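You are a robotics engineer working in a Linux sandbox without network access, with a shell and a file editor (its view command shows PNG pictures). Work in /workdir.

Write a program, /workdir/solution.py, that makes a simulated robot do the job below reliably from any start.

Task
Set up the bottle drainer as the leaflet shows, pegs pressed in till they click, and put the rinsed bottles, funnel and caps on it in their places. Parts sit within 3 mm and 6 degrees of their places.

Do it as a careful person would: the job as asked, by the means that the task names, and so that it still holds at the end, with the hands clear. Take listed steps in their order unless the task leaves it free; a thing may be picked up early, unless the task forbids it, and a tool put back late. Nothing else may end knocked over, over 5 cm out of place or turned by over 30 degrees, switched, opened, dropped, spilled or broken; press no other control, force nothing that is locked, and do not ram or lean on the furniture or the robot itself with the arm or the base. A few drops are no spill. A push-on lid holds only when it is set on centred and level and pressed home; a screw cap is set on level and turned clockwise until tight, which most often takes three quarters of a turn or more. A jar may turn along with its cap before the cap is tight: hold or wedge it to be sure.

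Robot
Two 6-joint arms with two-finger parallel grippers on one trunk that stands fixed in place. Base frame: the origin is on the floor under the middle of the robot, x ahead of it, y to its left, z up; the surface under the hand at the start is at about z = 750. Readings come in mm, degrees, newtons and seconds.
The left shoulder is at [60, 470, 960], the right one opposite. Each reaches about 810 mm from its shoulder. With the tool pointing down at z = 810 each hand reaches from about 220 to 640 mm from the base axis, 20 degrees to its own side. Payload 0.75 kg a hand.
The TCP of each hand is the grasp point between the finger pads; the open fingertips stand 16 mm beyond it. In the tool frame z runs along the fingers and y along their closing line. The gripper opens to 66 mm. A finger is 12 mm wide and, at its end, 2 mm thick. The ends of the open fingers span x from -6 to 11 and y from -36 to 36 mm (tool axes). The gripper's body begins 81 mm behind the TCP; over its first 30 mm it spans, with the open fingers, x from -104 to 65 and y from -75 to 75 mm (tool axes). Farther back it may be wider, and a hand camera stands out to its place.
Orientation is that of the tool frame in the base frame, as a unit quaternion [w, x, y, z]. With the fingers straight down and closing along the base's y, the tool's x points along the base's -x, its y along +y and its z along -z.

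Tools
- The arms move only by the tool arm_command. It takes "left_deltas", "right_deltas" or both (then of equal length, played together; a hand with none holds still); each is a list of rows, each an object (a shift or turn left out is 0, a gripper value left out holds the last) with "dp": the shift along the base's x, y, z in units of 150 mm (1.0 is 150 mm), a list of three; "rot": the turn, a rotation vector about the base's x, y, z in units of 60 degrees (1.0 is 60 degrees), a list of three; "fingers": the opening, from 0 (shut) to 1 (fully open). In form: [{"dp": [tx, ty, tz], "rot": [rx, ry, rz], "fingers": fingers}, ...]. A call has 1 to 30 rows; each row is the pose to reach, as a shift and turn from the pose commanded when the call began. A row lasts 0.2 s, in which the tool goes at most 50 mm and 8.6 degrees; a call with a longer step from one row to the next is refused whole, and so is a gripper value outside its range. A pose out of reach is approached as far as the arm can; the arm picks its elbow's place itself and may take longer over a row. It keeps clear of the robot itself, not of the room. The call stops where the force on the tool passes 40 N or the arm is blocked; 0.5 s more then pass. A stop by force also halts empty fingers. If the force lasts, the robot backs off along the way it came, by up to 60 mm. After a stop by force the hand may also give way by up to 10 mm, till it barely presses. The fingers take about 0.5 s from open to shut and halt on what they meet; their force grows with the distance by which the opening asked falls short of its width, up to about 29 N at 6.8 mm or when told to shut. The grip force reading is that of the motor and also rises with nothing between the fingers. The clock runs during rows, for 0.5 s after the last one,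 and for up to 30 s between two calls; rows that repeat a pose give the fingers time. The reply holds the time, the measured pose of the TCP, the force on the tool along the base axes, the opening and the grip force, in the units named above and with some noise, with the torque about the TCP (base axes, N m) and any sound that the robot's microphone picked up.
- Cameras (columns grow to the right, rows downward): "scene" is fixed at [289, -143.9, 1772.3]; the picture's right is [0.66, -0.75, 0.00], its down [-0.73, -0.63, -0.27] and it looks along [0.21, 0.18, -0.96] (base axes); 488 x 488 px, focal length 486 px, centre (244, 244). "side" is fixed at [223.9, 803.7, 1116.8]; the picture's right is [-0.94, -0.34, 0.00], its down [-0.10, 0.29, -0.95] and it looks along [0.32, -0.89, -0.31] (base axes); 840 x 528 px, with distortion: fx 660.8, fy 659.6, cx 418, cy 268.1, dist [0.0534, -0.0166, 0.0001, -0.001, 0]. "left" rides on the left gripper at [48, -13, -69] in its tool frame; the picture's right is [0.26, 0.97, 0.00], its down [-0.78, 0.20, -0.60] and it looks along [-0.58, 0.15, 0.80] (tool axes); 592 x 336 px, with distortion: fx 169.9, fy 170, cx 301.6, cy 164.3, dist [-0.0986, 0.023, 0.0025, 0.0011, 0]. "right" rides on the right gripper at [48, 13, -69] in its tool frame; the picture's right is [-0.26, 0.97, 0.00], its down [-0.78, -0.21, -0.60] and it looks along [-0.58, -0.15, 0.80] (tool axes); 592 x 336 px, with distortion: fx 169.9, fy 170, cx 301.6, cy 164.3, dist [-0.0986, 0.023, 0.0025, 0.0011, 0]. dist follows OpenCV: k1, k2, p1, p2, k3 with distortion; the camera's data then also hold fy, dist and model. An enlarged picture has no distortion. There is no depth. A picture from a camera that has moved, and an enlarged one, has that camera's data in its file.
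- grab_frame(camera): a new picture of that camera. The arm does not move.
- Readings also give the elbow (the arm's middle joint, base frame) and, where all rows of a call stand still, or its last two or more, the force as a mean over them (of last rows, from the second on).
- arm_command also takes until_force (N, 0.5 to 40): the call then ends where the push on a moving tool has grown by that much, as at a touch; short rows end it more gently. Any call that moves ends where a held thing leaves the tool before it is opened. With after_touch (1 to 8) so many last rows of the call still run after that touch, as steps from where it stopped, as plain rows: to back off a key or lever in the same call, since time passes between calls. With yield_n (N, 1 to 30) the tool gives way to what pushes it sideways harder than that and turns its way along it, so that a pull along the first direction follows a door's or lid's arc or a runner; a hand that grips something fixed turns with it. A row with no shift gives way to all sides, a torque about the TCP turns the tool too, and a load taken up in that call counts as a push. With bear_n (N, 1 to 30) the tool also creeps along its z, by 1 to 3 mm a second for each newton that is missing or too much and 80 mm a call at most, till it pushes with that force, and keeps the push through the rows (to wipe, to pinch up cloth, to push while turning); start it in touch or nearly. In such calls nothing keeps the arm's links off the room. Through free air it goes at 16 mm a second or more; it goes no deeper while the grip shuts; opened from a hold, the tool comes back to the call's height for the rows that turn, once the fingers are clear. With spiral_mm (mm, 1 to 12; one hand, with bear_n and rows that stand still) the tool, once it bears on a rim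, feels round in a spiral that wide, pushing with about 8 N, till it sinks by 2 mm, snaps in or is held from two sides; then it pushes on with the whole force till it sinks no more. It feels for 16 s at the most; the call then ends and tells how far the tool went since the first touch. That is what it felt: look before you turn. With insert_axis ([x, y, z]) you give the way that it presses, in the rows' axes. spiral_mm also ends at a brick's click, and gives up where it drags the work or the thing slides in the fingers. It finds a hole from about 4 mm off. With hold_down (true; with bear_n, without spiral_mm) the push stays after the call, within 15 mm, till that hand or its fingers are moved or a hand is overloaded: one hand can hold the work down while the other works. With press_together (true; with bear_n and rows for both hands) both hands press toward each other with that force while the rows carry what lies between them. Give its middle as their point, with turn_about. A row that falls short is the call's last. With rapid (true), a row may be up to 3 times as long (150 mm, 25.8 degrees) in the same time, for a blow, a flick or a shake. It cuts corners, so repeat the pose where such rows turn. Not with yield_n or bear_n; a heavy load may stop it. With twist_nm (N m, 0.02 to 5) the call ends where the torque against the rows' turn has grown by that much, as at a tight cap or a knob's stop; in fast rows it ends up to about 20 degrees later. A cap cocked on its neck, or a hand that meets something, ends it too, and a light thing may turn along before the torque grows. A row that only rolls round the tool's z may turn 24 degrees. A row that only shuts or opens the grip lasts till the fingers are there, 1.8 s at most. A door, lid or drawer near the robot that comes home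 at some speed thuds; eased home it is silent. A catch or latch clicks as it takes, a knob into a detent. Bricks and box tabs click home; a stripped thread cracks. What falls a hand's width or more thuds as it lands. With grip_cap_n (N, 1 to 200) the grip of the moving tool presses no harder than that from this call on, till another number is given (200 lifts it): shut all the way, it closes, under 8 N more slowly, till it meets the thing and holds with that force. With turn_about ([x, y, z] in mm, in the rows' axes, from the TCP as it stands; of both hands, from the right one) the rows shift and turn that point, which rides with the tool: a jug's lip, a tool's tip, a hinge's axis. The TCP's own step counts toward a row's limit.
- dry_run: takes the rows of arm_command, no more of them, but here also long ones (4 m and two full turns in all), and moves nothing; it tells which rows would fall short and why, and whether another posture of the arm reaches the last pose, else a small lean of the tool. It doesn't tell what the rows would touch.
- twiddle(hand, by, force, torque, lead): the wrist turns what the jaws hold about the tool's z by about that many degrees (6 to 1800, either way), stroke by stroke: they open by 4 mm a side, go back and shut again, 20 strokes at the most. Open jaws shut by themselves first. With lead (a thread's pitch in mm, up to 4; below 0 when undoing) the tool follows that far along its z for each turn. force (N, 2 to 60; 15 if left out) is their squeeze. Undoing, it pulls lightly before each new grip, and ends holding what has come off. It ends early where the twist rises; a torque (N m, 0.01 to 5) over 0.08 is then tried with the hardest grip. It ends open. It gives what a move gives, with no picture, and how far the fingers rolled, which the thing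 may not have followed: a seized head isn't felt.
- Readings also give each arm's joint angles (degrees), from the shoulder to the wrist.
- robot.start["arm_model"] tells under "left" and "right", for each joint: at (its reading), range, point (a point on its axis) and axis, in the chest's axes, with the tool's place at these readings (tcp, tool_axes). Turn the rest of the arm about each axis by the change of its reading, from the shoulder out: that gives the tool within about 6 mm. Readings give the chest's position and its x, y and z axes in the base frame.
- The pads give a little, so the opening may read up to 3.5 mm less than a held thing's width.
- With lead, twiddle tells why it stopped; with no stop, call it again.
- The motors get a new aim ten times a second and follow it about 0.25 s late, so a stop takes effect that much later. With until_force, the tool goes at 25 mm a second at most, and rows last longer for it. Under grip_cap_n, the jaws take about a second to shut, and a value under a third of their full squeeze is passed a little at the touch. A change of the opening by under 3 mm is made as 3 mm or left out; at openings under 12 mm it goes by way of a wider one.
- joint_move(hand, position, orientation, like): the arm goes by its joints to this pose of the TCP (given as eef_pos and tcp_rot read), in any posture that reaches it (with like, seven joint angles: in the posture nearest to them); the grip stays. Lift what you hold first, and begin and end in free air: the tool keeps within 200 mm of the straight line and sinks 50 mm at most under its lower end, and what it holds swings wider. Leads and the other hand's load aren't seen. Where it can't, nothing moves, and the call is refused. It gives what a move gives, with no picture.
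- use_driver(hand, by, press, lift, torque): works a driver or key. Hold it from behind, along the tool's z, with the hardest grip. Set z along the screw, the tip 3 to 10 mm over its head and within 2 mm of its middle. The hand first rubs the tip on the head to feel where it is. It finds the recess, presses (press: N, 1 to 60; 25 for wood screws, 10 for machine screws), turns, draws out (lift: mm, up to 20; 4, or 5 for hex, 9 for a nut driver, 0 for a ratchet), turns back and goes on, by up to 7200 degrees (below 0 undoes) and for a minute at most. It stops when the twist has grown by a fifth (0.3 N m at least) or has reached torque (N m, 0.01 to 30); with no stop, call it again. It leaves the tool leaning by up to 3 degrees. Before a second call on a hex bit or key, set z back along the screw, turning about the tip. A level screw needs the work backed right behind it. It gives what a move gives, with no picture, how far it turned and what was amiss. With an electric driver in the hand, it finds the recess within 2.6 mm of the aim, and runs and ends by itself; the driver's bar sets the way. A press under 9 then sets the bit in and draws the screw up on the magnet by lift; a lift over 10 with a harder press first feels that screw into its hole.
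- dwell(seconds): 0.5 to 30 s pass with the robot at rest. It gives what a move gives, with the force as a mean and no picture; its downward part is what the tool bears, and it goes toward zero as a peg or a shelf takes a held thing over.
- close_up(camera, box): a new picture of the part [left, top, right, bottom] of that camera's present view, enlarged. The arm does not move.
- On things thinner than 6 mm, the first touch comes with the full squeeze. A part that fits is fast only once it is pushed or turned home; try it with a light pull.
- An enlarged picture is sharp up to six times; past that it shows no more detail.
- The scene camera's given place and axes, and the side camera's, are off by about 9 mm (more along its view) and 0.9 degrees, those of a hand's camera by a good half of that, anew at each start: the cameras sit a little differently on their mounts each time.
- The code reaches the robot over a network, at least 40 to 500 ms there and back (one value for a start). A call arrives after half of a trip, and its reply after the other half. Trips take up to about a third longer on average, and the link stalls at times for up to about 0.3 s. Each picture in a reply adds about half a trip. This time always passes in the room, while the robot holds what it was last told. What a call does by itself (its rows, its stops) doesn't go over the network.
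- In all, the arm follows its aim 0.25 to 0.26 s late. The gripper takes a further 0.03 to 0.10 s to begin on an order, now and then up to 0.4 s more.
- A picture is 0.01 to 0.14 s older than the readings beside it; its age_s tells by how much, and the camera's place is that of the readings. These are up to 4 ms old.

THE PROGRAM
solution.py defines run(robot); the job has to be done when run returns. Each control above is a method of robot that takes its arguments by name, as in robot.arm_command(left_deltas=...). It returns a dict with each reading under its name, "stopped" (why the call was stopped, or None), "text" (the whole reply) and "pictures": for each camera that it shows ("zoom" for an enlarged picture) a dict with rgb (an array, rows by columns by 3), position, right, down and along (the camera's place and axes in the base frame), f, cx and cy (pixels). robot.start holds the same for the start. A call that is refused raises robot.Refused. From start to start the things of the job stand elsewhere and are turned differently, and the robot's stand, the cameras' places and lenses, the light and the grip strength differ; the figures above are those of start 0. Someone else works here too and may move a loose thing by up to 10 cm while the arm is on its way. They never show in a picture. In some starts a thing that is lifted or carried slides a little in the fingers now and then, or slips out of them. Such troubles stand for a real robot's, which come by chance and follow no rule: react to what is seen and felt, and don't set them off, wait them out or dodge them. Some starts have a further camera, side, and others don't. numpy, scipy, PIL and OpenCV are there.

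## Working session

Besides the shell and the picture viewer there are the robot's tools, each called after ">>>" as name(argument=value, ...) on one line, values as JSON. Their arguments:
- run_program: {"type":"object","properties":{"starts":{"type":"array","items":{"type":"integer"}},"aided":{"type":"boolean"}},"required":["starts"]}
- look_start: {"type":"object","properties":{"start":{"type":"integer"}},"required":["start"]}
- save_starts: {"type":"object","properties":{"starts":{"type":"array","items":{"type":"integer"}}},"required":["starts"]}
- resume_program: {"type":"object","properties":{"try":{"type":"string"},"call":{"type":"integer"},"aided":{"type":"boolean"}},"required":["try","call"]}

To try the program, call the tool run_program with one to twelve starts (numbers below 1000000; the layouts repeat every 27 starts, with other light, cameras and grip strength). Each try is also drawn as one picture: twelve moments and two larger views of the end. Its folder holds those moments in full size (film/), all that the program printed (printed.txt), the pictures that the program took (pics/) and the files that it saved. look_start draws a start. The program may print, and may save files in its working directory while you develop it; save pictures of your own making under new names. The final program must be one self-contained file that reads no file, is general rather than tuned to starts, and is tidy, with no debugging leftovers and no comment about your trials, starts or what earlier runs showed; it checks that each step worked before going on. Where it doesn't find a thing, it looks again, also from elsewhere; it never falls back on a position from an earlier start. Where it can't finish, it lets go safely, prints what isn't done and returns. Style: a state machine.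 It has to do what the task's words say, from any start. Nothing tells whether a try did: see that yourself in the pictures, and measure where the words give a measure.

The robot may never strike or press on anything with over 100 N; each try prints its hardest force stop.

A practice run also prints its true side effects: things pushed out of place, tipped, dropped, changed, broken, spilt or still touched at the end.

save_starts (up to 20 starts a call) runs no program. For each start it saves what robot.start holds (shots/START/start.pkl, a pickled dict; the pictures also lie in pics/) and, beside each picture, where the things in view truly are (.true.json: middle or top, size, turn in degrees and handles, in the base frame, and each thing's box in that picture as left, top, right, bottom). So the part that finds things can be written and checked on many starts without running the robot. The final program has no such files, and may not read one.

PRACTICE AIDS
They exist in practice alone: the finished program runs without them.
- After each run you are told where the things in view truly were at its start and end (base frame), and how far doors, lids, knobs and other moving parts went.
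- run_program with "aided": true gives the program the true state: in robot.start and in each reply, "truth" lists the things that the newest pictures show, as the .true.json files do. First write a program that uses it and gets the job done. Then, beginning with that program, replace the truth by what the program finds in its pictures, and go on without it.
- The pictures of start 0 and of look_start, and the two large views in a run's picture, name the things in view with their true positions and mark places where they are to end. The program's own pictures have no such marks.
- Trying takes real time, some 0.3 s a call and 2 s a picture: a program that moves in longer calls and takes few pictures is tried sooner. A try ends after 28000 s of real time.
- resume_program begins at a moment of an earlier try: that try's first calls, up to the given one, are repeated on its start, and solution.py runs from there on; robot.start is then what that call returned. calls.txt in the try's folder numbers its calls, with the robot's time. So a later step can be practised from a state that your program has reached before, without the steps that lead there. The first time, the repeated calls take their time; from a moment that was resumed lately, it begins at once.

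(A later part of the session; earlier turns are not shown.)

```bash
cd /workdir && wc -l src/*.py dev/*.py && cat src/a_geometry.py src/b_shapes.py
```

```text
   104 src/a_geometry.py
   182 src/b_shapes.py
   213 src/c_vision.py
   255 src/d_arm.py
   351 src/e_plan.py
   192 src/f_eyes.py
   413 src/g_job.py
     1 dev/all.py
    14 dev/an1.py
    28 dev/an10.py
    19 dev/an11.py
    13 dev/an12.py
    14 dev/an13.py
    32 dev/an2.py
    36 dev/an3.py
    23 dev/an4.py
    22 dev/an5.py
    19 dev/an6.py
    17 dev/an7.py
    11 dev/an8.py
    43 dev/an9.py
    37 dev/base0.py
    47 dev/bot.py
     9 dev/build.py
    70 dev/deck.py
    27 dev/exp1.py
    30 dev/exp2.py
    28 dev/exp3.py
    33 dev/exp4.py
    17 dev/exp5.py
    15 dev/exp6.py
    22 dev/fake.py
    65 dev/geo.py
   107 dev/hooks.py
    13 dev/lib.py
    37 dev/logv.py
    20 dev/sf1.py
    15 dev/sf2.py
    17 dev/sf3.py
    42 dev/shapefit.py
   109 dev/sim.py
    12 dev/t1.py
    10 dev/t2.py
    10 dev/t3.py
    14 dev/t4.py
    16 dev/t5.py
     8 dev/t6.py
    17 dev/t7.py
    29 dev/util.py
  2878 total
"""Sets up the bottle drainer and loads it with the bottles, the funnel and the caps.

Lengths are in mm and angles in degrees. Poses are 4x4 matrices, or stacks of them.
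"""
import copy
from collections import namedtuple

import cv2
import numpy as np
from scipy.optimize import least_squares
from scipy.spatial.distance import cdist
from scipy.spatial.transform import Rotation

X, Y, Z = 0, 1, 2


class Trouble(Exception):
    """A step did not work."""


# ---------------------------------------------------------------- geometry

def shift(*offset):
    offset = np.asarray(offset[0] if len(offset) == 1 else offset, float)
    pose = np.zeros(offset.shape[:-1] + (4, 4)) + np.eye(4)
    pose[..., :3, 3] = offset
    return pose


def spin(axis, degrees):
    angle, i, j = np.radians(degrees), (axis + 1) % 3, (axis + 2) % 3
    pose = np.zeros(np.shape(angle) + (4, 4)) + np.eye(4)
    pose[..., i, i] = pose[..., j, j] = np.cos(angle)
    pose[..., j, i], pose[..., i, j] = np.sin(angle), -np.sin(angle)
    return pose


def twist(vector):
    """The pose for a shift and a rotation vector."""
    vector = np.array(vector, float)
    pose = shift(vector[..., :3])
    turns = Rotation.from_rotvec(vector[..., 3:].reshape(-1, 3), degrees=True)
    pose[..., :3, :3] = turns.as_matrix().reshape(pose.shape[:-2] + (3, 3))
    return pose


def untwist(pose):
    turns = Rotation.from_matrix(pose[..., :3, :3].reshape(-1, 3, 3)).as_rotvec(degrees=True)
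    return np.concatenate([at(pose), turns.reshape(at(pose).shape)], -1)


def inv(pose):
    return np.linalg.inv(pose)


def at(pose):
    return pose[..., :3, 3]


def carry(pose, points):
    return np.asarray(points, float) @ np.swapaxes(pose[..., :3, :3], -1, -2) + at(pose)[..., None, :]


def norm(vectors):
    return np.linalg.norm(vectors, axis=-1)


def change(first, second):
    """Shift and turn from one pose to another, along the world's axes."""
    step = untwist(second @ inv(first))
    step[..., :3] = at(second) - at(first)
    return step


def moved(pose, step):
    step = np.asarray(step, float)
    return shift(at(pose)) @ twist(step) @ shift(-at(pose)) @ pose


def between(first, second, count):
    return moved(first, np.linspace(0, 1, count + 1)[1:, None] * change(first, second))


def yaw(pose):
    return np.degrees(np.arctan2(pose[1, 0], pose[0, 0]))


def level(pose, height):
    return shift(pose[0, 3], pose[1, 3], height) @ spin(Z, yaw(pose))


def aimed(heading, tilt, roll=0.0):
    """A tool attitude: fingers tilted from straight down toward a heading."""
    return spin(Z, heading) @ spin(Y, 180.0 - np.asarray(tilt)) @ spin(Z, roll)


def ramp(value, low, high):
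    return np.clip((value - low) / (high - low), 0, 1)


def grid(*axes):
    return np.stack(np.meshgrid(*axes, indexing='ij'), -1).reshape(-1, len(axes)).astype(float)


# ---------------------------------------------------------------- the things

TABLE, DECK, TRAY = 750.0, 770.5, 754.0
HUES = {'teal': (181, 16, .2), 'green': (112, 22, .2), 'orange': (22, 6.5, .36), 'pink': (344, 13, .2),
        'purple': (271, 20, .2), 'yellow': (47, 8, .46), 'red': (4, 10, .3), 'blue': (220, 14, .2)}


def likeness(rgb, colour):
    """How well white-balanced pixels match a colour, from 0 to 1."""
    hue, strength, value = np.moveaxis(cv2.cvtColor(rgb, cv2.COLOR_RGB2HSV), -1, 0)
    if colour == 'white':
        return ramp(strength, .34, .22) * ramp(value, .42, .56)
    if colour == 'grey':
        return ramp(strength, .3, .18) * ramp(value, .2, .3) * ramp(value, .82, .68)
    if colour == 'black':
        return ramp(strength, .42, .3) * ramp(value, .55, .42)
    middle, width, pale = HUES[colour]
    off = np.abs((hue - middle + 180) % 360 - 180)
    return ramp(off, 1.3 * width, .7 * width) * ramp(strength, pale - .06, pale + .06) * ramp(value, .1, .18)


class Solid:
    """A box whose upright edges are rounded, as an obstacle."""

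    def __init__(self, pose, half, radius=0.0):
        self.pose, self.half, self.radius = pose, np.array(half, float), radius

    def placed(self, pose):
        return Solid(pose @ self.pose, self.half, self.radius)

    def distance(self, points):
        over = np.abs((points - at(self.pose)) @ self.pose[:3, :3]) - self.half
        x, y, z = over[..., X] + self.radius, over[..., Y] + self.radius, over[..., Z]
        side = np.hypot(np.maximum(x, 0), np.maximum(y, 0)) + np.minimum(np.maximum(x, y), 0) - self.radius
        return np.hypot(np.maximum(side, 0), np.maximum(z, 0)) + np.minimum(np.maximum(side, z), 0)


def block(xs, ys, zs):
    limits = np.array([xs, ys, zs], float)
    return Solid(shift(limits.mean(1)), (limits[:, 1] - limits[:, 0]) / 2)


def open_box(x, y, wall, low, floor, rim):
    solids = [block((-x, x), (-y, y), (low, floor))]
    for way in (1, -1):
        solids.append(block(sorted((way * x, way * (x - wall))), (-y, y), (low, rim)))
        solids.append(block((-x, x), sorted((way * y, way * (y - wall))), (low, rim)))
    return solids


class Piece:
    """A convex body, given by cross-sections (height, half depth, half width, squareness)."""

    def __init__(self, sections, y=0.0):
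        angle = np.radians(np.arange(0, 360, 7.5))
        circle = np.c_[np.cos(angle), np.sin(angle)]
        rings = [np.c_[circle / np.linalg.norm(circle, power, axis=1)[:, None] * [a, b] + [0, y], z + 0 * angle]
                 for z, a, b, power in sections]
        self.corners = np.concatenate(rings)
        self.solids, self.balls = [], []
        for low, high in zip(sections, sections[1:]):
            cuts = np.linspace(low, high, 2 + int(abs(high[2] - low[2]) // 7))
            for (z0, a0, b0, _), (z1, a1, b1, power) in zip(cuts, cuts[1:]):
                a, b = max(a0, a1), max(b0, b1)
                self.solids.append(Solid(shift(0, y, (z0 + z1) / 2), (a, b, (z1 - z0) / 2), a * min(1, 2.2 / power)))
        heights, depths, widths = np.array(sections, float).T[:3]
        for z in np.linspace(heights[0], heights[-1], 2 + int(np.ptp(heights) // 7)):
            a, b = np.interp(z, heights, depths), np.interp(z, heights, widths)
            size = min(a, 4.0)
            count = 1 if b < 6 else int(b // 2) + 4
            turn = np.arange(count) * 2 * np.pi / count
            size = a if count == 1 else size
            height = np.clip(z, heights[0] + size, max(heights[-1] - size, heights[0] + size))
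            self.balls += [((a - size) * np.cos(t), y + (b - size) * np.sin(t), height, size) for t in turn]


class Slab:
    """A box, which is recognised by its top face."""

    def __init__(self, half_x, half_y, low, high):
        xs, ys = np.linspace(-half_x, half_x, 9), np.linspace(-half_y, half_y, 13)
        self.corners = np.r_[grid(xs, ys[[0, -1]], [high]), grid(xs[[0, -1]], ys, [high])]
        self.solids = [block((-half_x, half_x), (-half_y, half_y), (low, high))]
        self.balls = grid([5 - half_x, half_x - 5], np.linspace(5 - half_y, half_y - 5, 21), [low + 5], [5])


def turned(*profile, y=0.0):
    return Piece([(z, radius, radius, 2) for z, radius in profile], y)


class Shape:
    """A thing's form. Its z points up when it is in its place; turns are those that leave it the same."""

    def __init__(self, kind, pieces, turns, width=0.0, marks=None):
        self.kind, self.pieces, self.width, self.marks = kind, pieces, width, marks
        self.turns = spin(Z, np.arange(turns) * 360.0 / turns)
        self.round, self.soft = turns > 2, kind in ('bottle', 'cap')
        self.solids = [solid for piece in pieces for solid in piece.solids]
        self.balls = np.concatenate([piece.balls for piece in pieces])
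        self.corners = np.concatenate([piece.corners for piece in pieces])
        self.top = self.corners[:, Z].max()
        self.middle = (self.corners.min(0) + self.corners.max(0)) / 2


def peg(length):
    return Shape('peg', [turned((-12, 2.8), (-10, 3.9), (0, 3.9)), turned((0, 8), (3, 8), (6.5, 4.6)),
                         turned((6, 4.6), (length - 4.5, 4.6), (length, 2.7))], 24, 9)


def bottle(length, depth, width):
    a, b = depth / 2, width / 2
    body = Piece([(12.4, 11.5, 11.5, 2), (18.7, a - 1, b - 3.6, 2.3), (27, a, b, 2.55),
                  (length - 2, a, b, 2.55), (length, a - 2, b - 2, 2.55)])
    return Shape('bottle', [turned((0, 11.5), (13, 11.5)), body], 2, width)


def deck_marks():
    """Edges of the print on the deck: points, and directions from white to dark."""
    angle = np.arange(16) * np.pi / 8
    out = np.c_[np.cos(angle), np.sin(angle), 0 * angle]
    marks = [(hole + radius * out, way * out) for hole in HOLES for radius, way in ((10.2, -1), (8, 1), (4.4, -1))]
    for y in np.outer([1, -1], [27.8, 41, 54.2]).ravel():
        for way in (1, -1):
            marks.append((grid(np.linspace(-32, 80, 10), [y - 2 * way], [0]), np.tile([0, way, 0], (10, 1))))
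    return [np.concatenate(column) for column in zip(*marks)]


HOLES = grid([58, -8], [82, 0, -82], [0])
STUDS = [88.0, 44.0, 0.0, -44.0, -88.0]
TROUGH_X, TROUGH_DEPTH, RAIL_HEIGHT = -70.0, 8.0, 16.0
DRAINER = Shape('drainer', [Slab(98.2, 128.2, 0, 5)], 1, marks=deck_marks())
LONG_PEG, SHORT_PEG = peg(132), peg(96)
PEG_ROW = Shape('pegs', [turned((6, 4.6), (127.5, 4.6), (132, 2.7), y=y) for y in HOLES[:3, Y]], 2)
BIG_BOTTLE, SMALL_BOTTLE = bottle(121, 34.4, 48), bottle(85, 31.4, 40)
FUNNEL = Shape('funnel', [turned((0, 28.5), (6, 28.5), (38, 9)), turned((37, 9), (66, 9))], 24, 18)
CAP = Shape('cap', [turned((0, 14.7), (16.5, 14.7), (18, 13.3))], 24, 29.5)
RAIL = Shape('rail', [Slab(16.8, 109.8, 0, RAIL_HEIGHT)] + [turned((16, 7), (26, 7), (29, 5), y=y) for y in STUDS], 2, 14)
HOLDER = Shape('holder', [Slab(13, 118, -16, 0)], 2)
PARTS_TRAY = Shape('tray', [Slab(104, 131, -12, 0)], 2)
BOTTLE_TRAY = Shape('tray', [Slab(154, 123, -12, 0)], 2)
TRAY_RIM, HOLDER_TOP, MOUTH_HEIGHT = 766.0, 770.0, 13.0


class Thing:
    """A part of the job.

    place is where it belongs on the deck, on top of base, and seat where it was put there. While it is loose,
    pose is where it lies, and slot a peg's spot along the holder. home is where it was last taken from.
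    """

    def __init__(self, name, shape, colour, place, base=None):
        self.name, self.shape, self.colour, self.place, self.base = name, shape, colour, place, base
        self.pose = self.seat = self.home = self.slot = None
        self.done, self.tries = False, 0

    def miss(self):
        """How far the seat is from the place, in mm and in degrees."""
        off = inv(self.place) @ self.seat
        ends = np.outer([0, self.shape.top], [0, 0, 1])
        turn = np.degrees(np.arccos(min(off[Z, Z], 1)))
        if not self.shape.round:
            turn = norm(untwist(off @ self.shape.turns)[:, 3:]).min()
        return norm(carry(off, ends) - ends).max(), turn


def leaflet():
    """The parts in the order of the leaflet."""
    sides = 'left', 'middle', 'right'
    back = [Thing(f'{side} long peg', LONG_PEG, 'teal', shift(hole)) for side, hole in zip(sides, HOLES[:3])]
    front = [Thing(f'{side} short peg', SHORT_PEG, 'grey', shift(hole)) for side, hole in zip(sides, HOLES[3:])]
    for k, thing in enumerate(back + front):
        thing.slot = 100.0 - 40 * k
    rail = Thing('cap rail', RAIL, 'teal', shift(TROUGH_X, 0, -TROUGH_DEPTH))
    things = back + [rail] + front + [Thing('funnel', FUNNEL, 'red', back[1].place, back[1])]
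    for colour, shape, base in (('green', BIG_BOTTLE, back[2]), ('pink', BIG_BOTTLE, back[0]),
                                ('purple', SMALL_BOTTLE, front[1]), ('orange', SMALL_BOTTLE, front[0]),
                                ('yellow', SMALL_BOTTLE, front[2])):
        things.append(Thing(f'{colour} bottle', shape, colour, base.place @ shift(0, 0, MOUTH_HEIGHT), base))
    return things + [Thing(f'cap {k + 1}', CAP, 'white', rail.place @ shift(0, y, RAIL_HEIGHT), rail)
                     for k, y in enumerate(STUDS)]
```

```bash
cd /workdir && cat src/c_vision.py src/d_arm.py
```

```text
# ---------------------------------------------------------------- seeing

def camera_pose(picture):
    pose = shift(picture['position'])
    pose[:3, :3] = Rotation.from_matrix(np.transpose([picture[k] for k in ('right', 'down', 'along')])).as_matrix()
    return pose


def lens(picture):
    return np.array([[picture['f'], 0, picture['cx'] - .5],
                     [0, picture.get('fy', picture['f']), picture['cy'] - .5], [0, 0, 1]])


class View:
    """A white-balanced picture without distortion, and where it was taken from."""

    def __init__(self, picture, pose, white):
        self.lens, self.pose, rgb = lens(picture), pose, picture['rgb']
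        if 'dist' in picture:
            rgb = cv2.undistort(rgb, self.lens, np.array(picture['dist'], float))
        self.raw = rgb
        self.rgb = (rgb / np.asarray(white)).astype(np.float32)
        self.size = np.array(rgb.shape[1::-1])
        self.hidden = np.zeros(rgb.shape[:2], np.uint8)

    def project(self, points):
        """Pixels and depths of points in the world."""
        local = (points - at(self.pose)) @ self.pose[:3, :3]
        depth = np.maximum(local[..., Z], 1e-3)
        return (local @ self.lens.T)[..., :2] / depth[..., None], depth

    def back(self, pixels, height):
        """Where the rays through some pixels meet a level plane."""
        rays = np.c_[pixels, np.ones(len(pixels))] @ (self.pose[:3, :3] @ inv(self.lens)).T
        return at(self.pose) + rays * ((height - self.pose[2, 3]) / rays[:, Z])[:, None]

    def sample(self, pixels, image=None):
        pixels = np.clip(pixels, -1e4, 1e4).astype(np.float32)
        return cv2.remap(self.rgb if image is None else image, pixels[..., 0], pixels[..., 1], cv2.INTER_LINEAR)

    def paint(self, mask, corners):
        pixels, depth = self.project(corners)
        if (depth > 12).sum() > 2:
            hull = cv2.convexHull(np.round(pixels[depth > 12] * 16).astype(np.int32))
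            cv2.fillConvexPoly(mask, hull, 1, shift=4)

    def silhouette(self, shape, pose):
        mask = np.zeros_like(self.hidden)
        for piece in shape.pieces:
            self.paint(mask, carry(pose, piece.corners))
        return mask

    def masked(self, cover, margin):
        view = copy.copy(self)
        view.hidden = self.hidden | cv2.dilate(cover, np.ones((margin, margin)))
        return view

    def hide_balls(self, balls):
        pixels, depth = self.project(balls[:, :3])
        for pixel, far, radius in zip(pixels, depth, balls[:, 3]):
            if far > 2 * radius + 12 and np.abs(pixel).max() < 1e4:
                cv2.circle(self.hidden, (int(pixel[0]), int(pixel[1])), int(self.lens[0, 0] * radius / far) + 1, 1, -1)

    def shows(self, pixels, depth):
        inside = (pixels > 4).all(-1) & (pixels < self.size - 5).all(-1) & (depth > 20)
        column, row = np.clip(pixels, 0, self.size - 1).astype(int).T
        return inside & (self.hidden[row, column] == 0)


def around(shape, pose, margin):
    """Points that enclose a thing."""
    box = grid(*np.transpose([shape.corners.min(0), shape.corners.max(0)]))
    return (carry(pose, box)[:, None] + margin * np.r_[np.eye(3), -np.eye(3)]).reshape(-1, 3)


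def outline(view, shape, pose, with_marks):
    """Points on a thing's visible contour (in its own frame) and their outward normals in the picture."""
    points, ahead, hulls = [], [], []
    for piece in shape.pieces:
        pixels, depth = view.project(carry(pose, piece.corners))
        pixels, corners = pixels[depth > 12].astype(np.float32), piece.corners[depth > 12]
        if len(corners) < 3:
            continue
        order = cv2.convexHull(pixels, clockwise=False, returnPoints=False)[:, 0]
        loop = corners[np.r_[order, order[0]]]
        length = np.r_[0, np.cumsum(norm(np.diff(loop, axis=0)))]
        along = np.arange(.5, length[-1] - .5, max(1.5, length[-1] / 160))
        points.append(np.transpose([np.interp(along, length, c) for c in loop.T]))
        ahead.append(np.transpose([np.interp(along + .5, length, c) - np.interp(along - .5, length, c)
                                   for c in loop.T]))
    if not points:
        return np.zeros((0, 3)), np.zeros((0, 2))
    points, ahead = np.concatenate(points), np.concatenate(ahead)
    contour = len(points)
    if with_marks and shape.marks is not None:
        points, ahead = np.r_[points, shape.marks[0]], np.r_[ahead, np.cross(shape.marks[1], [0, 0, 1])]
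    pixels, depth = view.project(carry(pose, points))
    tangent = view.project(carry(pose, points + .3 * ahead))[0] - pixels
    normals = tangent[:, ::-1] * [1, -1] / np.maximum(norm(tangent), 1e-9)[:, None]
    covered = view.sample((pixels + 2 * normals)[None], view.silhouette(shape, pose))[0] > 0
    covered[contour:] = False
    keep = view.shows(pixels, depth) & ~covered
    return points[keep], normals[keep]


def find_edges(view, pixels, normals, reach, colour):
    """Looks along each normal for the edge of a colour: offsets in pixels, and how sure each is."""
    steps = np.arange(-24, 25)
    step = np.maximum(reach / 19, .3)
    rgb = view.sample(pixels[:, None] + (step[:, None] * steps)[..., None] * normals[:, None])
    alike = cv2.blur(likeness(rgb, colour), (5, 1))
    smooth = cv2.GaussianBlur(rgb, (5, 1), 1.1)
    middle = np.arange(5, 44)
    inner, outer = smooth[:, middle - 2], smooth[:, middle + 2]
    contrast = norm(inner - outer)
    peak = np.zeros(contrast.shape, bool)
    peak[:, 1:-1] = (contrast[:, 1:-1] >= contrast[:, :-2]) & (contrast[:, 1:-1] > contrast[:, 2:])
    if colour == 'white':
        peak &= inner.min(-1) > outer.min(-1) - .12
    offsets = step[:, None] * steps[middle]
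    score = peak * contrast / (contrast + .1) * alike[:, middle - 4] * (1 - .55 * alike[:, middle + 4])
    best = np.clip((score * np.exp(-.7 * (offsets / np.maximum(reach, 1.5)[:, None]) ** 2)).argmax(1), 1, 37)
    rows = np.arange(len(best))
    before, top, after = (contrast[rows, best + k] for k in (-1, 0, 1))
    fine = np.clip((before - after) / (2 * (before - 2 * top + after) - 1e-9), -.5, .5)
    return offsets[rows, best] + fine * step, score[rows, best]


class Fit:
    """Moves a thing's model till its contour lies on the edges in some views.

    spread tells how far the guess may be off along and about the axes of the frame `about`, and play how far the
    other views may disagree with the first. pose is the result in the first view and far that in the others;
    support is the share of the visible contour that was found.
    """

    def __init__(self, views, shape, colour, guess, spread, about=None, reach=6.0, play=(.01, .01), squeeze=np.eye(4)):
        about = shift(carry(guess, [shape.middle])[0]) if about is None else about
        self.step, self.spread = np.zeros(12), np.r_[spread, np.repeat(play, 3)]
        self.place = lambda step: about @ twist(step) @ inv(about) @ guess @ squeeze
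        shares = [np.c_[np.eye(6), np.eye(6) * (k > 0)] for k in range(len(views))]
        reaches = [reach]
        while reaches[-1] > 1.3:
            reaches.append(reaches[-1] * .6)
        for reach in [reach] + reaches + reaches[-1:]:
            edges = [self.edges(view, share, shape, colour, reach) for view, share in zip(views, shares)]
            for _ in range(4):
                self.improve([edge for edge in edges if edge])
        self.seen = sum(len(edge[2]) for edge in edges if edge)
        self.support = self.found / max(self.seen, 1)
        self.pose, self.far = (self.place(share @ self.step) @ inv(squeeze) for share in (shares[0], shares[-1]))
        if shape.round:
            turn = spin(Z, -yaw(inv(guess) @ self.pose))
            self.pose, self.far = self.pose @ turn, self.far @ turn

    def edges(self, view, share, shape, colour, reach):
        pose = self.place(share @ self.step)
        points, normals = outline(view, shape, pose, reach < 3)
        if not len(points):
            return None
        pixels, depth = view.project(carry(pose, points))
        reach = reach * view.lens[0, 0] / depth
        offsets, sure = find_edges(view, pixels, normals, reach, colour)
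        return view, share, points, normals, pixels + offsets[:, None] * normals, sure, np.maximum(reach / 3, .5)

    def improve(self, edges):
        self.found, self.information, pull = 0, np.zeros((12, 12)), self.step / self.spread ** 2
        for view, share, points, normals, found, sure, scale in edges:
            poses = self.place(share @ self.step + np.r_[np.zeros((1, 6)), .01 * np.eye(6)])
            misses = ((view.project(carry(poses, points))[0] - found) * normals).sum(-1)
            slope = share.T @ (misses[1:] - misses[0]) / .01
            weight = ramp(sure, .1, .5) / (1 + (misses[0] / scale) ** 2) / (scale + .5) ** 2
            self.information += (slope * weight) @ slope.T
            pull += (slope * weight) @ misses[0]
            self.found += int(((sure > .15) & (np.abs(misses[0]) < 1.5 * scale + .3)).sum())
        self.step = self.step - np.linalg.solve(self.information + np.diag(self.spread ** -2.), pull)


def spot(view, shape, colour, attitudes, middle, half, count=1):
    """Template search on a level plane: the best resting poses of a thing within a rectangle."""
    pitch = max(1.0, shape.top / 60, np.ptp(shape.corners[:, Y]) / 90)
    margin = norm(shape.corners - shape.middle).max() * 1.2 + 10
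    found, alike = [], likeness(view.rgb, colour) * (view.hidden == 0)
    for attitude in attitudes:
        centre = carry(attitude, [shape.middle])[0]
        pose = shift(middle[X] - centre[X], middle[Y] - centre[Y], 0) @ attitude

        def plan(reach):
            xs, ys = (pitch * np.arange(-int(r / pitch), int(r / pitch) + 1) for r in reach)
            points = grid(middle[X] + xs, middle[Y] + ys, [centre[Z]])
            return view.project(points)[0].reshape(len(xs), len(ys), 2)
        inside = view.sample(plan([margin, margin]), view.silhouette(shape, pose).astype(np.float32))
        band = cv2.dilate(inside, np.ones((9, 9))) - inside
        template = inside / max(inside.sum(), 1) - .7 * band / max(band.sum(), 1)
        scores = cv2.matchTemplate(view.sample(plan(np.add(half, margin)), alike), template, cv2.TM_CCORR)
        for _ in range(count):
            cell = np.array(np.unravel_index(scores.argmax(), scores.shape))
            offset = (cell - (np.array(scores.shape) - 1) / 2) * pitch
            found.append((float(scores.max()), shift(*offset, 0) @ pose))
            cv2.circle(scores, (int(cell[1]), int(cell[0])), int(22 / pitch), -1, -1)
    return sorted(found, key=lambda hit: -hit[0])


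def whiteness(view, deck):
    """A camera's colour of white, from the deck."""
    points = carry(deck, grid(np.arange(-90, 90, 3), np.arange(-120, 120, 3), [0]))
    pixels, depth = view.project(points)
    rgb = view.sample(pixels[view.shows(pixels, depth)][None], view.raw)[0].astype(float)
    bright = np.percentile(rgb[:, 1], 70)
    plain = rgb[(rgb.max(1) < 250) & (rgb.min(1) > .65 * rgb.max(1)) & (rgb[:, 1] > .55 * bright)]
    return bright * (np.median(plain / plain[:, 1:2], 0) if len(plain) > 30 else np.array([1, 1, .9]))


# ---------------------------------------------------------------- the arms

LIMITS = np.array([[-160, 160], [-95, 65], [40, 160], [-166, 166], [14, 120], [-166, 166]], float)
STIFFNESS = np.array([1.2, 3.3, 4.5, .8, .8, .5])     # N m per degree
RUN_UP = np.array([1.2, 3.5, 1.5, 1.2, 1.2, 1.2])     # from how far a joint comes to rest repeatably
NIMBLE = np.array([1, .25, 1, .5, .5, .3])            # how well a joint takes small steps
ARM_FREEDOM = np.array([1, 1, 1, 2, 2, 4, 6, 6, 6, .7, .7, .7, 1.5, 1.5, 1.5])
OPEN = 66.0


def links(q):
    """Frames of the six joints and of the tool, from the shoulder."""
    q = np.moveaxis(np.asarray(q, float), -1, 0)
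    frames = [spin(Z, q[0])]
    for step in (spin(Y, q[1]), shift(59.55, 0, 300) @ spin(Y, q[2]), shift(0, 0, 300) @ spin(Z, q[3]),
                 spin(Y, q[4]), spin(Z, q[5]), shift(0, 0, 199.74)):
        frames.append(frames[-1] @ step)
    return frames


def angles(tool):
    """Joint angles for a tool pose from the shoulder: elbow up, wrist bent forward. NaN if out of reach."""
    wrist = at(tool) - 199.74 * tool[..., :3, Z]
    upper, offset = np.hypot(59.55, 300), np.arctan2(59.55, 300)
    cosine = (norm(wrist) ** 2 - upper ** 2 - 300 ** 2) / (600 * upper)
    bend = np.arccos(np.where(np.abs(cosine) < 1, cosine, np.nan))
    lean = np.arctan2(norm(wrist[..., :2]), wrist[..., Z]) - np.arctan2(300 * np.sin(bend), upper + 300 * cosine)
    q = np.degrees([np.arctan2(wrist[..., Y], wrist[..., X]), lean - offset, bend + offset])
    m = spin(Y, -q[1] - q[2]) @ spin(Z, -q[0]) @ tool
    hand = np.degrees([np.arctan2(m[..., Y, Z], m[..., X, Z]), np.arccos(np.clip(m[..., Z, Z], -1, 1)),
                       np.arctan2(m[..., Z, Y], -m[..., Z, X])])
    return np.moveaxis(np.concatenate([q, hand]), 0, -1)


def torques(q, point, force, joints=6):
    """Joint torques in N m from a force at a point, which is given from the shoulder."""
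    frames = links(q)
    return np.array([np.cross(point - at(frame), force) @ frame[:3, axis] / 1000 * (k < joints)
                     for k, (frame, axis) in enumerate(zip(frames, (Z, Y, Y, Z, Y, Z)))])


def give(q):
    """By how much the joints sag under the arm's weight, and by how much their friction lets them trail."""
    frames = links(q)
    loads = ((at(frames[2]), 6.5, 2), (at(frames[3]), 5.5, 3), (carry(frames[6], [[-5, 0, -90]])[0], 6.5, 6))
    torque = sum(torques(q, point, [0, 0, -weight], joints) for point, weight, joints in loads)
    return (torque * [0, .18, .075, .67, .25, 5] + [0, .11, .146, 0, -.07, 0],
            np.abs(torque) * [0, .075, 0, 0, 0, 0] + [.15, .58, .3, .1, .18, .1])


def hand_balls(side, opening):
    """The gripper as balls (x, y, z, radius) in the tool frame."""
    balls = []
    for z in (14.5, 12, 9, 5, 0, -6, -13, -22, -33, -45, -57):
        low, high, thick = (np.interp(-z, [-16, 0, 45, 60], values) for values in
                            ([-4, -8, -26, -23], [7, 11, 26, 23], [2, 8, 27, 22]))
        radius = thick / 2
        for x in np.linspace(low + radius, high - radius, int((high - low) / thick) + 1):
            balls += [(x, way * (opening / 2 + radius), z, radius) for way in (1, -1)]
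    balls += list(grid([-32, -10, 12], np.linspace(-63, 63, 8), [-81], [14]))
    balls += [(52, -13 * side, -78, 15), (32, -8 * side, -83, 9), (-100, 0, -112, 27), (-68, 0, -122, 18),
              (-45, 0, -120, 18), (-8, 0, -115, 33), (0, 0, -150, 30), (0, 0, -180, 36), (0, 0, -205, 36)]
    return np.array(balls, float)


def carry_balls(pose, balls):
    centres = carry(pose, balls[:, :3])
    return np.concatenate([centres, np.broadcast_to(balls[:, 3:], centres.shape[:-1] + (1,))], -1)


class Arm:
    """One arm. Joint angles are as they are read; poses are the true ones, after calibration."""

    def __init__(self, robot, name):
        self.robot, self.name, self.side = robot, name, 1 if name == 'left' else -1
        self.shoulder = shift(60, 470 * self.side, 960)
        self.errors = np.zeros(15)      # of the joints (6), the camera's mount (6) and the base (3)
        self.sounds, self.partner = '', None
        self.read(robot.start)
        self.mount = inv(self.shoulder @ links(self.q)[-1]) @ camera_pose(robot.start['pictures'][name])
        self.mount[:3, 3] = 47.7, -12.65 * self.side, -69.3
        self.aim, self.way, self.trim = self.q.copy(), np.zeros(6), np.zeros(6)
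        self.held = self.grip = None    # the thing in the fingers and its pose in the tool frame
        self.bias = np.eye(4)           # takes a pose in the room to where this arm meets it, near its posture

    def read(self, reply):
        self.reply = reply
        self.sounds += ' '.join(line for line in reply['text'].splitlines() if line.startswith('heard'))
        self.opening = reply[self.name + '_opening']
        q = np.array(reply[self.name + '_joint angles'])[[0, 1, 3, 4, 5, 6]]
        q[[0, 3, 5]] *= -self.side
        tool = shift(reply[self.name + '_eef_pos'])
        tool[:3, :3] = Rotation.from_quat(np.roll(reply[self.name + '_tcp_rot'], -1)).as_matrix()
        poses = self.shoulder @ links(q + np.r_[np.zeros((1, 6)), .01 * np.eye(6)])[-1]
        misses = change(poses, tool) / [.1, .1, .1, .06, .06, .06]
        slope = (misses[0] - misses[1:]) / .01
        self.q = q + np.linalg.solve(slope @ slope.T + np.eye(6) / .06 ** 2, slope @ misses[0])

    def frames(self, q, errors=None):
        errors = self.errors if errors is None else errors
        return [shift(errors[12:]) @ self.shoulder @ frame for frame in links(q + errors[:6])]

    def tool(self, q=None):
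        return self.frames(self.q if q is None else q)[-1]

    def load(self):
        """The pose of the held thing."""
        return self.tool() @ self.grip

    def camera(self, q=None, errors=None):
        errors = self.errors if errors is None else errors
        return self.frames(self.q if q is None else q, errors)[-1] @ self.mount @ twist(errors[6:12])

    def joints(self, tool):
        return angles(inv(shift(self.errors[12:]) @ self.shoulder) @ tool) - self.errors[:6]

    def balls(self, q=None, opening=None, load=True):
        """The hand, what it holds and the forearm as balls in the world."""
        frames = self.frames(self.q if q is None else q)
        hand = hand_balls(self.side, self.opening if opening is None else opening)
        if load and self.held:
            hand = np.r_[hand, carry_balls(self.grip, self.held.shape.balls)]
        forearm = grid([0], [0], np.arange(-300, -20, 45), [34])
        return np.concatenate([carry_balls(frames[-1], hand), carry_balls(frames[3], forearm)], -2)

    def send(self, path, opening=None, **options):
        """Commands a list of joint angles, in as many rows as they need."""
        rows = [self.aim]
        for q in path:
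            for count in range(1, 200):
                part = np.linspace(rows[-1], q, count + 1)
                poses = links(part)[-1]
                steps = change(poses[:-1], poses[1:])
                if norm(steps[:, :3]).max() < 48 and norm(steps[:, 3:]).max() < 8.3:
                    break
            rows += list(part[1:])
        grip = {} if opening is None else {'fingers': float(np.clip(opening / OPEN, 0, 1))}
        while len(rows) > 1:
            poses = links(rows[:31])[-1]
            steps = change(poses[0], poses[1:])
            count = int(np.cumprod(norm(steps[:, 3:]) < 168).sum())
            deltas = [dict(grip, dp=list(step[:3] / 150), rot=list(step[3:] / 60)) for step in steps[:count]]
            reply = self.robot.arm_command(**{self.name + '_deltas': deltas}, **options)
            rows = rows[count:]
            self.aim = rows[0]
            for arm in (self, self.partner):
                arm.read(reply)
            if reply['stopped']:
                for arm in (self, self.partner):
                    arm.rest_at(arm.q - give(arm.q)[0])
                raise Trouble(f'the {self.name} arm was stopped: {reply["stopped"]}')

    def rest_at(self, q):
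        """Gives the arm an absolute aim, since a stopped call leaves the last one unknown."""
        tool = self.shoulder @ links(q)[-1]
        like = np.insert(q * [-self.side, 1, 1, -self.side, 1, -self.side], 2, 0)
        turn = np.roll(Rotation.from_matrix(tool[:3, :3]).as_quat(), 1)
        self.aim, self.way, self.trim = q.copy(), np.zeros(6), np.zeros(6)
        try:
            self.read(self.robot.joint_move(hand=self.name, position=list(at(tool)), orientation=list(turn),
                                            like=list(like)))
        except self.robot.Refused:
            self.aim = self.q.copy()

    def command(self, q):
        sag, trail = give(q)
        return q - sag + trail * self.way - self.trim

    def commands(self, path):
        """What takes the joints along a path, making up for sag and friction."""
        commands, last = [], self.q + self.aim - self.command(self.q)
        for q in path:
            self.way = np.clip(self.way + (q - last) / .15, -1, 1)
            commands.append(self.command(q))
            last = q
        return np.array(commands)

    def follow(self, path, opening=None):
        self.send(self.commands(path), opening)

    def line(self, start, goal, pace):
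        """Joint angles along a straight line of the tool, pace mm apart."""
        path = self.joints(between(start, goal, int(norm(at(goal) - at(start)) / pace) + 1))
        if not np.isfinite(path).all() or np.abs(np.diff(np.r_[[self.q], path], axis=0)).max() > 45:
            raise Trouble(f'the {self.name} arm cannot go straight there')
        return path

    def glide(self, offset, pace=8.0):
        """Shifts the tool along a straight line."""
        self.follow(self.line(self.tool(), shift(offset) @ self.tool(), pace))

    def steer(self, tool, pace=6.0):
        """Goes straight on to a pose, and notes by how much the joints miss it."""
        path = self.line(self.tool(), tool, pace)
        self.follow(np.r_[path, path[-1:]])
        self.trim = self.trim + .5 * np.clip(self.q - path[-1], -1, 1)

    def settle(self, tool, onward, within=1.2, rounds=2, path=(), opening=None):
        """Brings the tool to rest at a pose, each joint arriving the way that it has to go on."""
        q, ahead = self.joints(tool), self.joints(shift(onward) @ tool)
        if not np.isfinite(q + ahead).all():
            raise Trouble(f'the {self.name} arm cannot reach there')
        way = np.where(np.abs(ahead - q) > .1, np.sign(ahead - q), 1.0)
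        back = -way * RUN_UP
        away = at(self.tool(q + back + 2 * give(q)[1] * way)) - at(tool)
        back += (q - ahead) * max(0, (away @ onward / norm(onward) + 3) / norm(onward))
        for _ in range(rounds):
            self.way = way
            aim = self.command(q)
            path = [waypoint - give(waypoint)[0] for waypoint in path]
            self.send(path + [aim + back * k / 6 for k in (6, 6, 5, 4, 3, 2, 1, 0, 0)], opening)
            self.trim = self.trim + .6 * np.clip(self.q - q, -1.5, 1.5)
            path = ()
            if norm(at(self.tool()) - at(tool)) < within:
                break

    def creep(self, tool, point, within=.6, rounds=6):
        """Nudges the joints till a point in the tool frame is straight over or under where a tool pose has it."""
        weight = np.array([1, 1, .15, .6, .6, .3]) ** 2
        for _ in range(rounds):
            poses = self.tool(self.q + np.r_[np.zeros((1, 6)), .01 * np.eye(6)])
            misses = change(poses @ shift(point), tool @ shift(point))
            if norm(misses[0, :2]) < within:
                break
            slope = (misses[0] - misses[1:]) / .01
            step = np.linalg.solve(slope * weight @ slope.T + np.diag((1.2 / NIMBLE) ** 2), slope * weight @ misses[0])
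            step[1] = max(step[1], 0)
            way = np.clip(self.way + step / .1, -1, 1)
            nudge, self.way = .8 * step + .7 * give(self.q)[1] * (way - self.way), way
            self.send([self.aim + nudge] * 2)
        self.trim = self.trim + self.command(self.q) - self.aim

    def push(self, aims, point, forces):
        """Commands joint angles together with the deflections that press down at a point."""
        per_newton = torques(self.q + self.errors[:6], point - at(self.shoulder), [0, 0, -1]) / STIFFNESS
        self.send(aims + np.outer(forces, per_newton))

    def ease(self):
        """Stops pressing."""
        self.way, self.trim = np.zeros(6), np.zeros(6)
        self.send(np.linspace(self.aim, self.command(self.q), 4)[1:])

    def open(self, opening, rows=1):
        self.send([self.aim] * rows, opening)

    def close(self, force=200):
        self.send([self.aim], 0, grip_cap_n=force)

    def holds(self, shape):
        return shape.width - (9 if shape.soft else 5) < self.opening < shape.width + 3

    def squeeze(self, shape, pose):
        """How the fingers flatten a soft thing at a pose, in the thing's frame."""
        grip = inv(self.tool()) @ pose
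        return inv(grip) @ np.diag([1, min(1, (self.opening + 1.2) / shape.width) if shape.soft else 1, 1, 1]) @ grip
```

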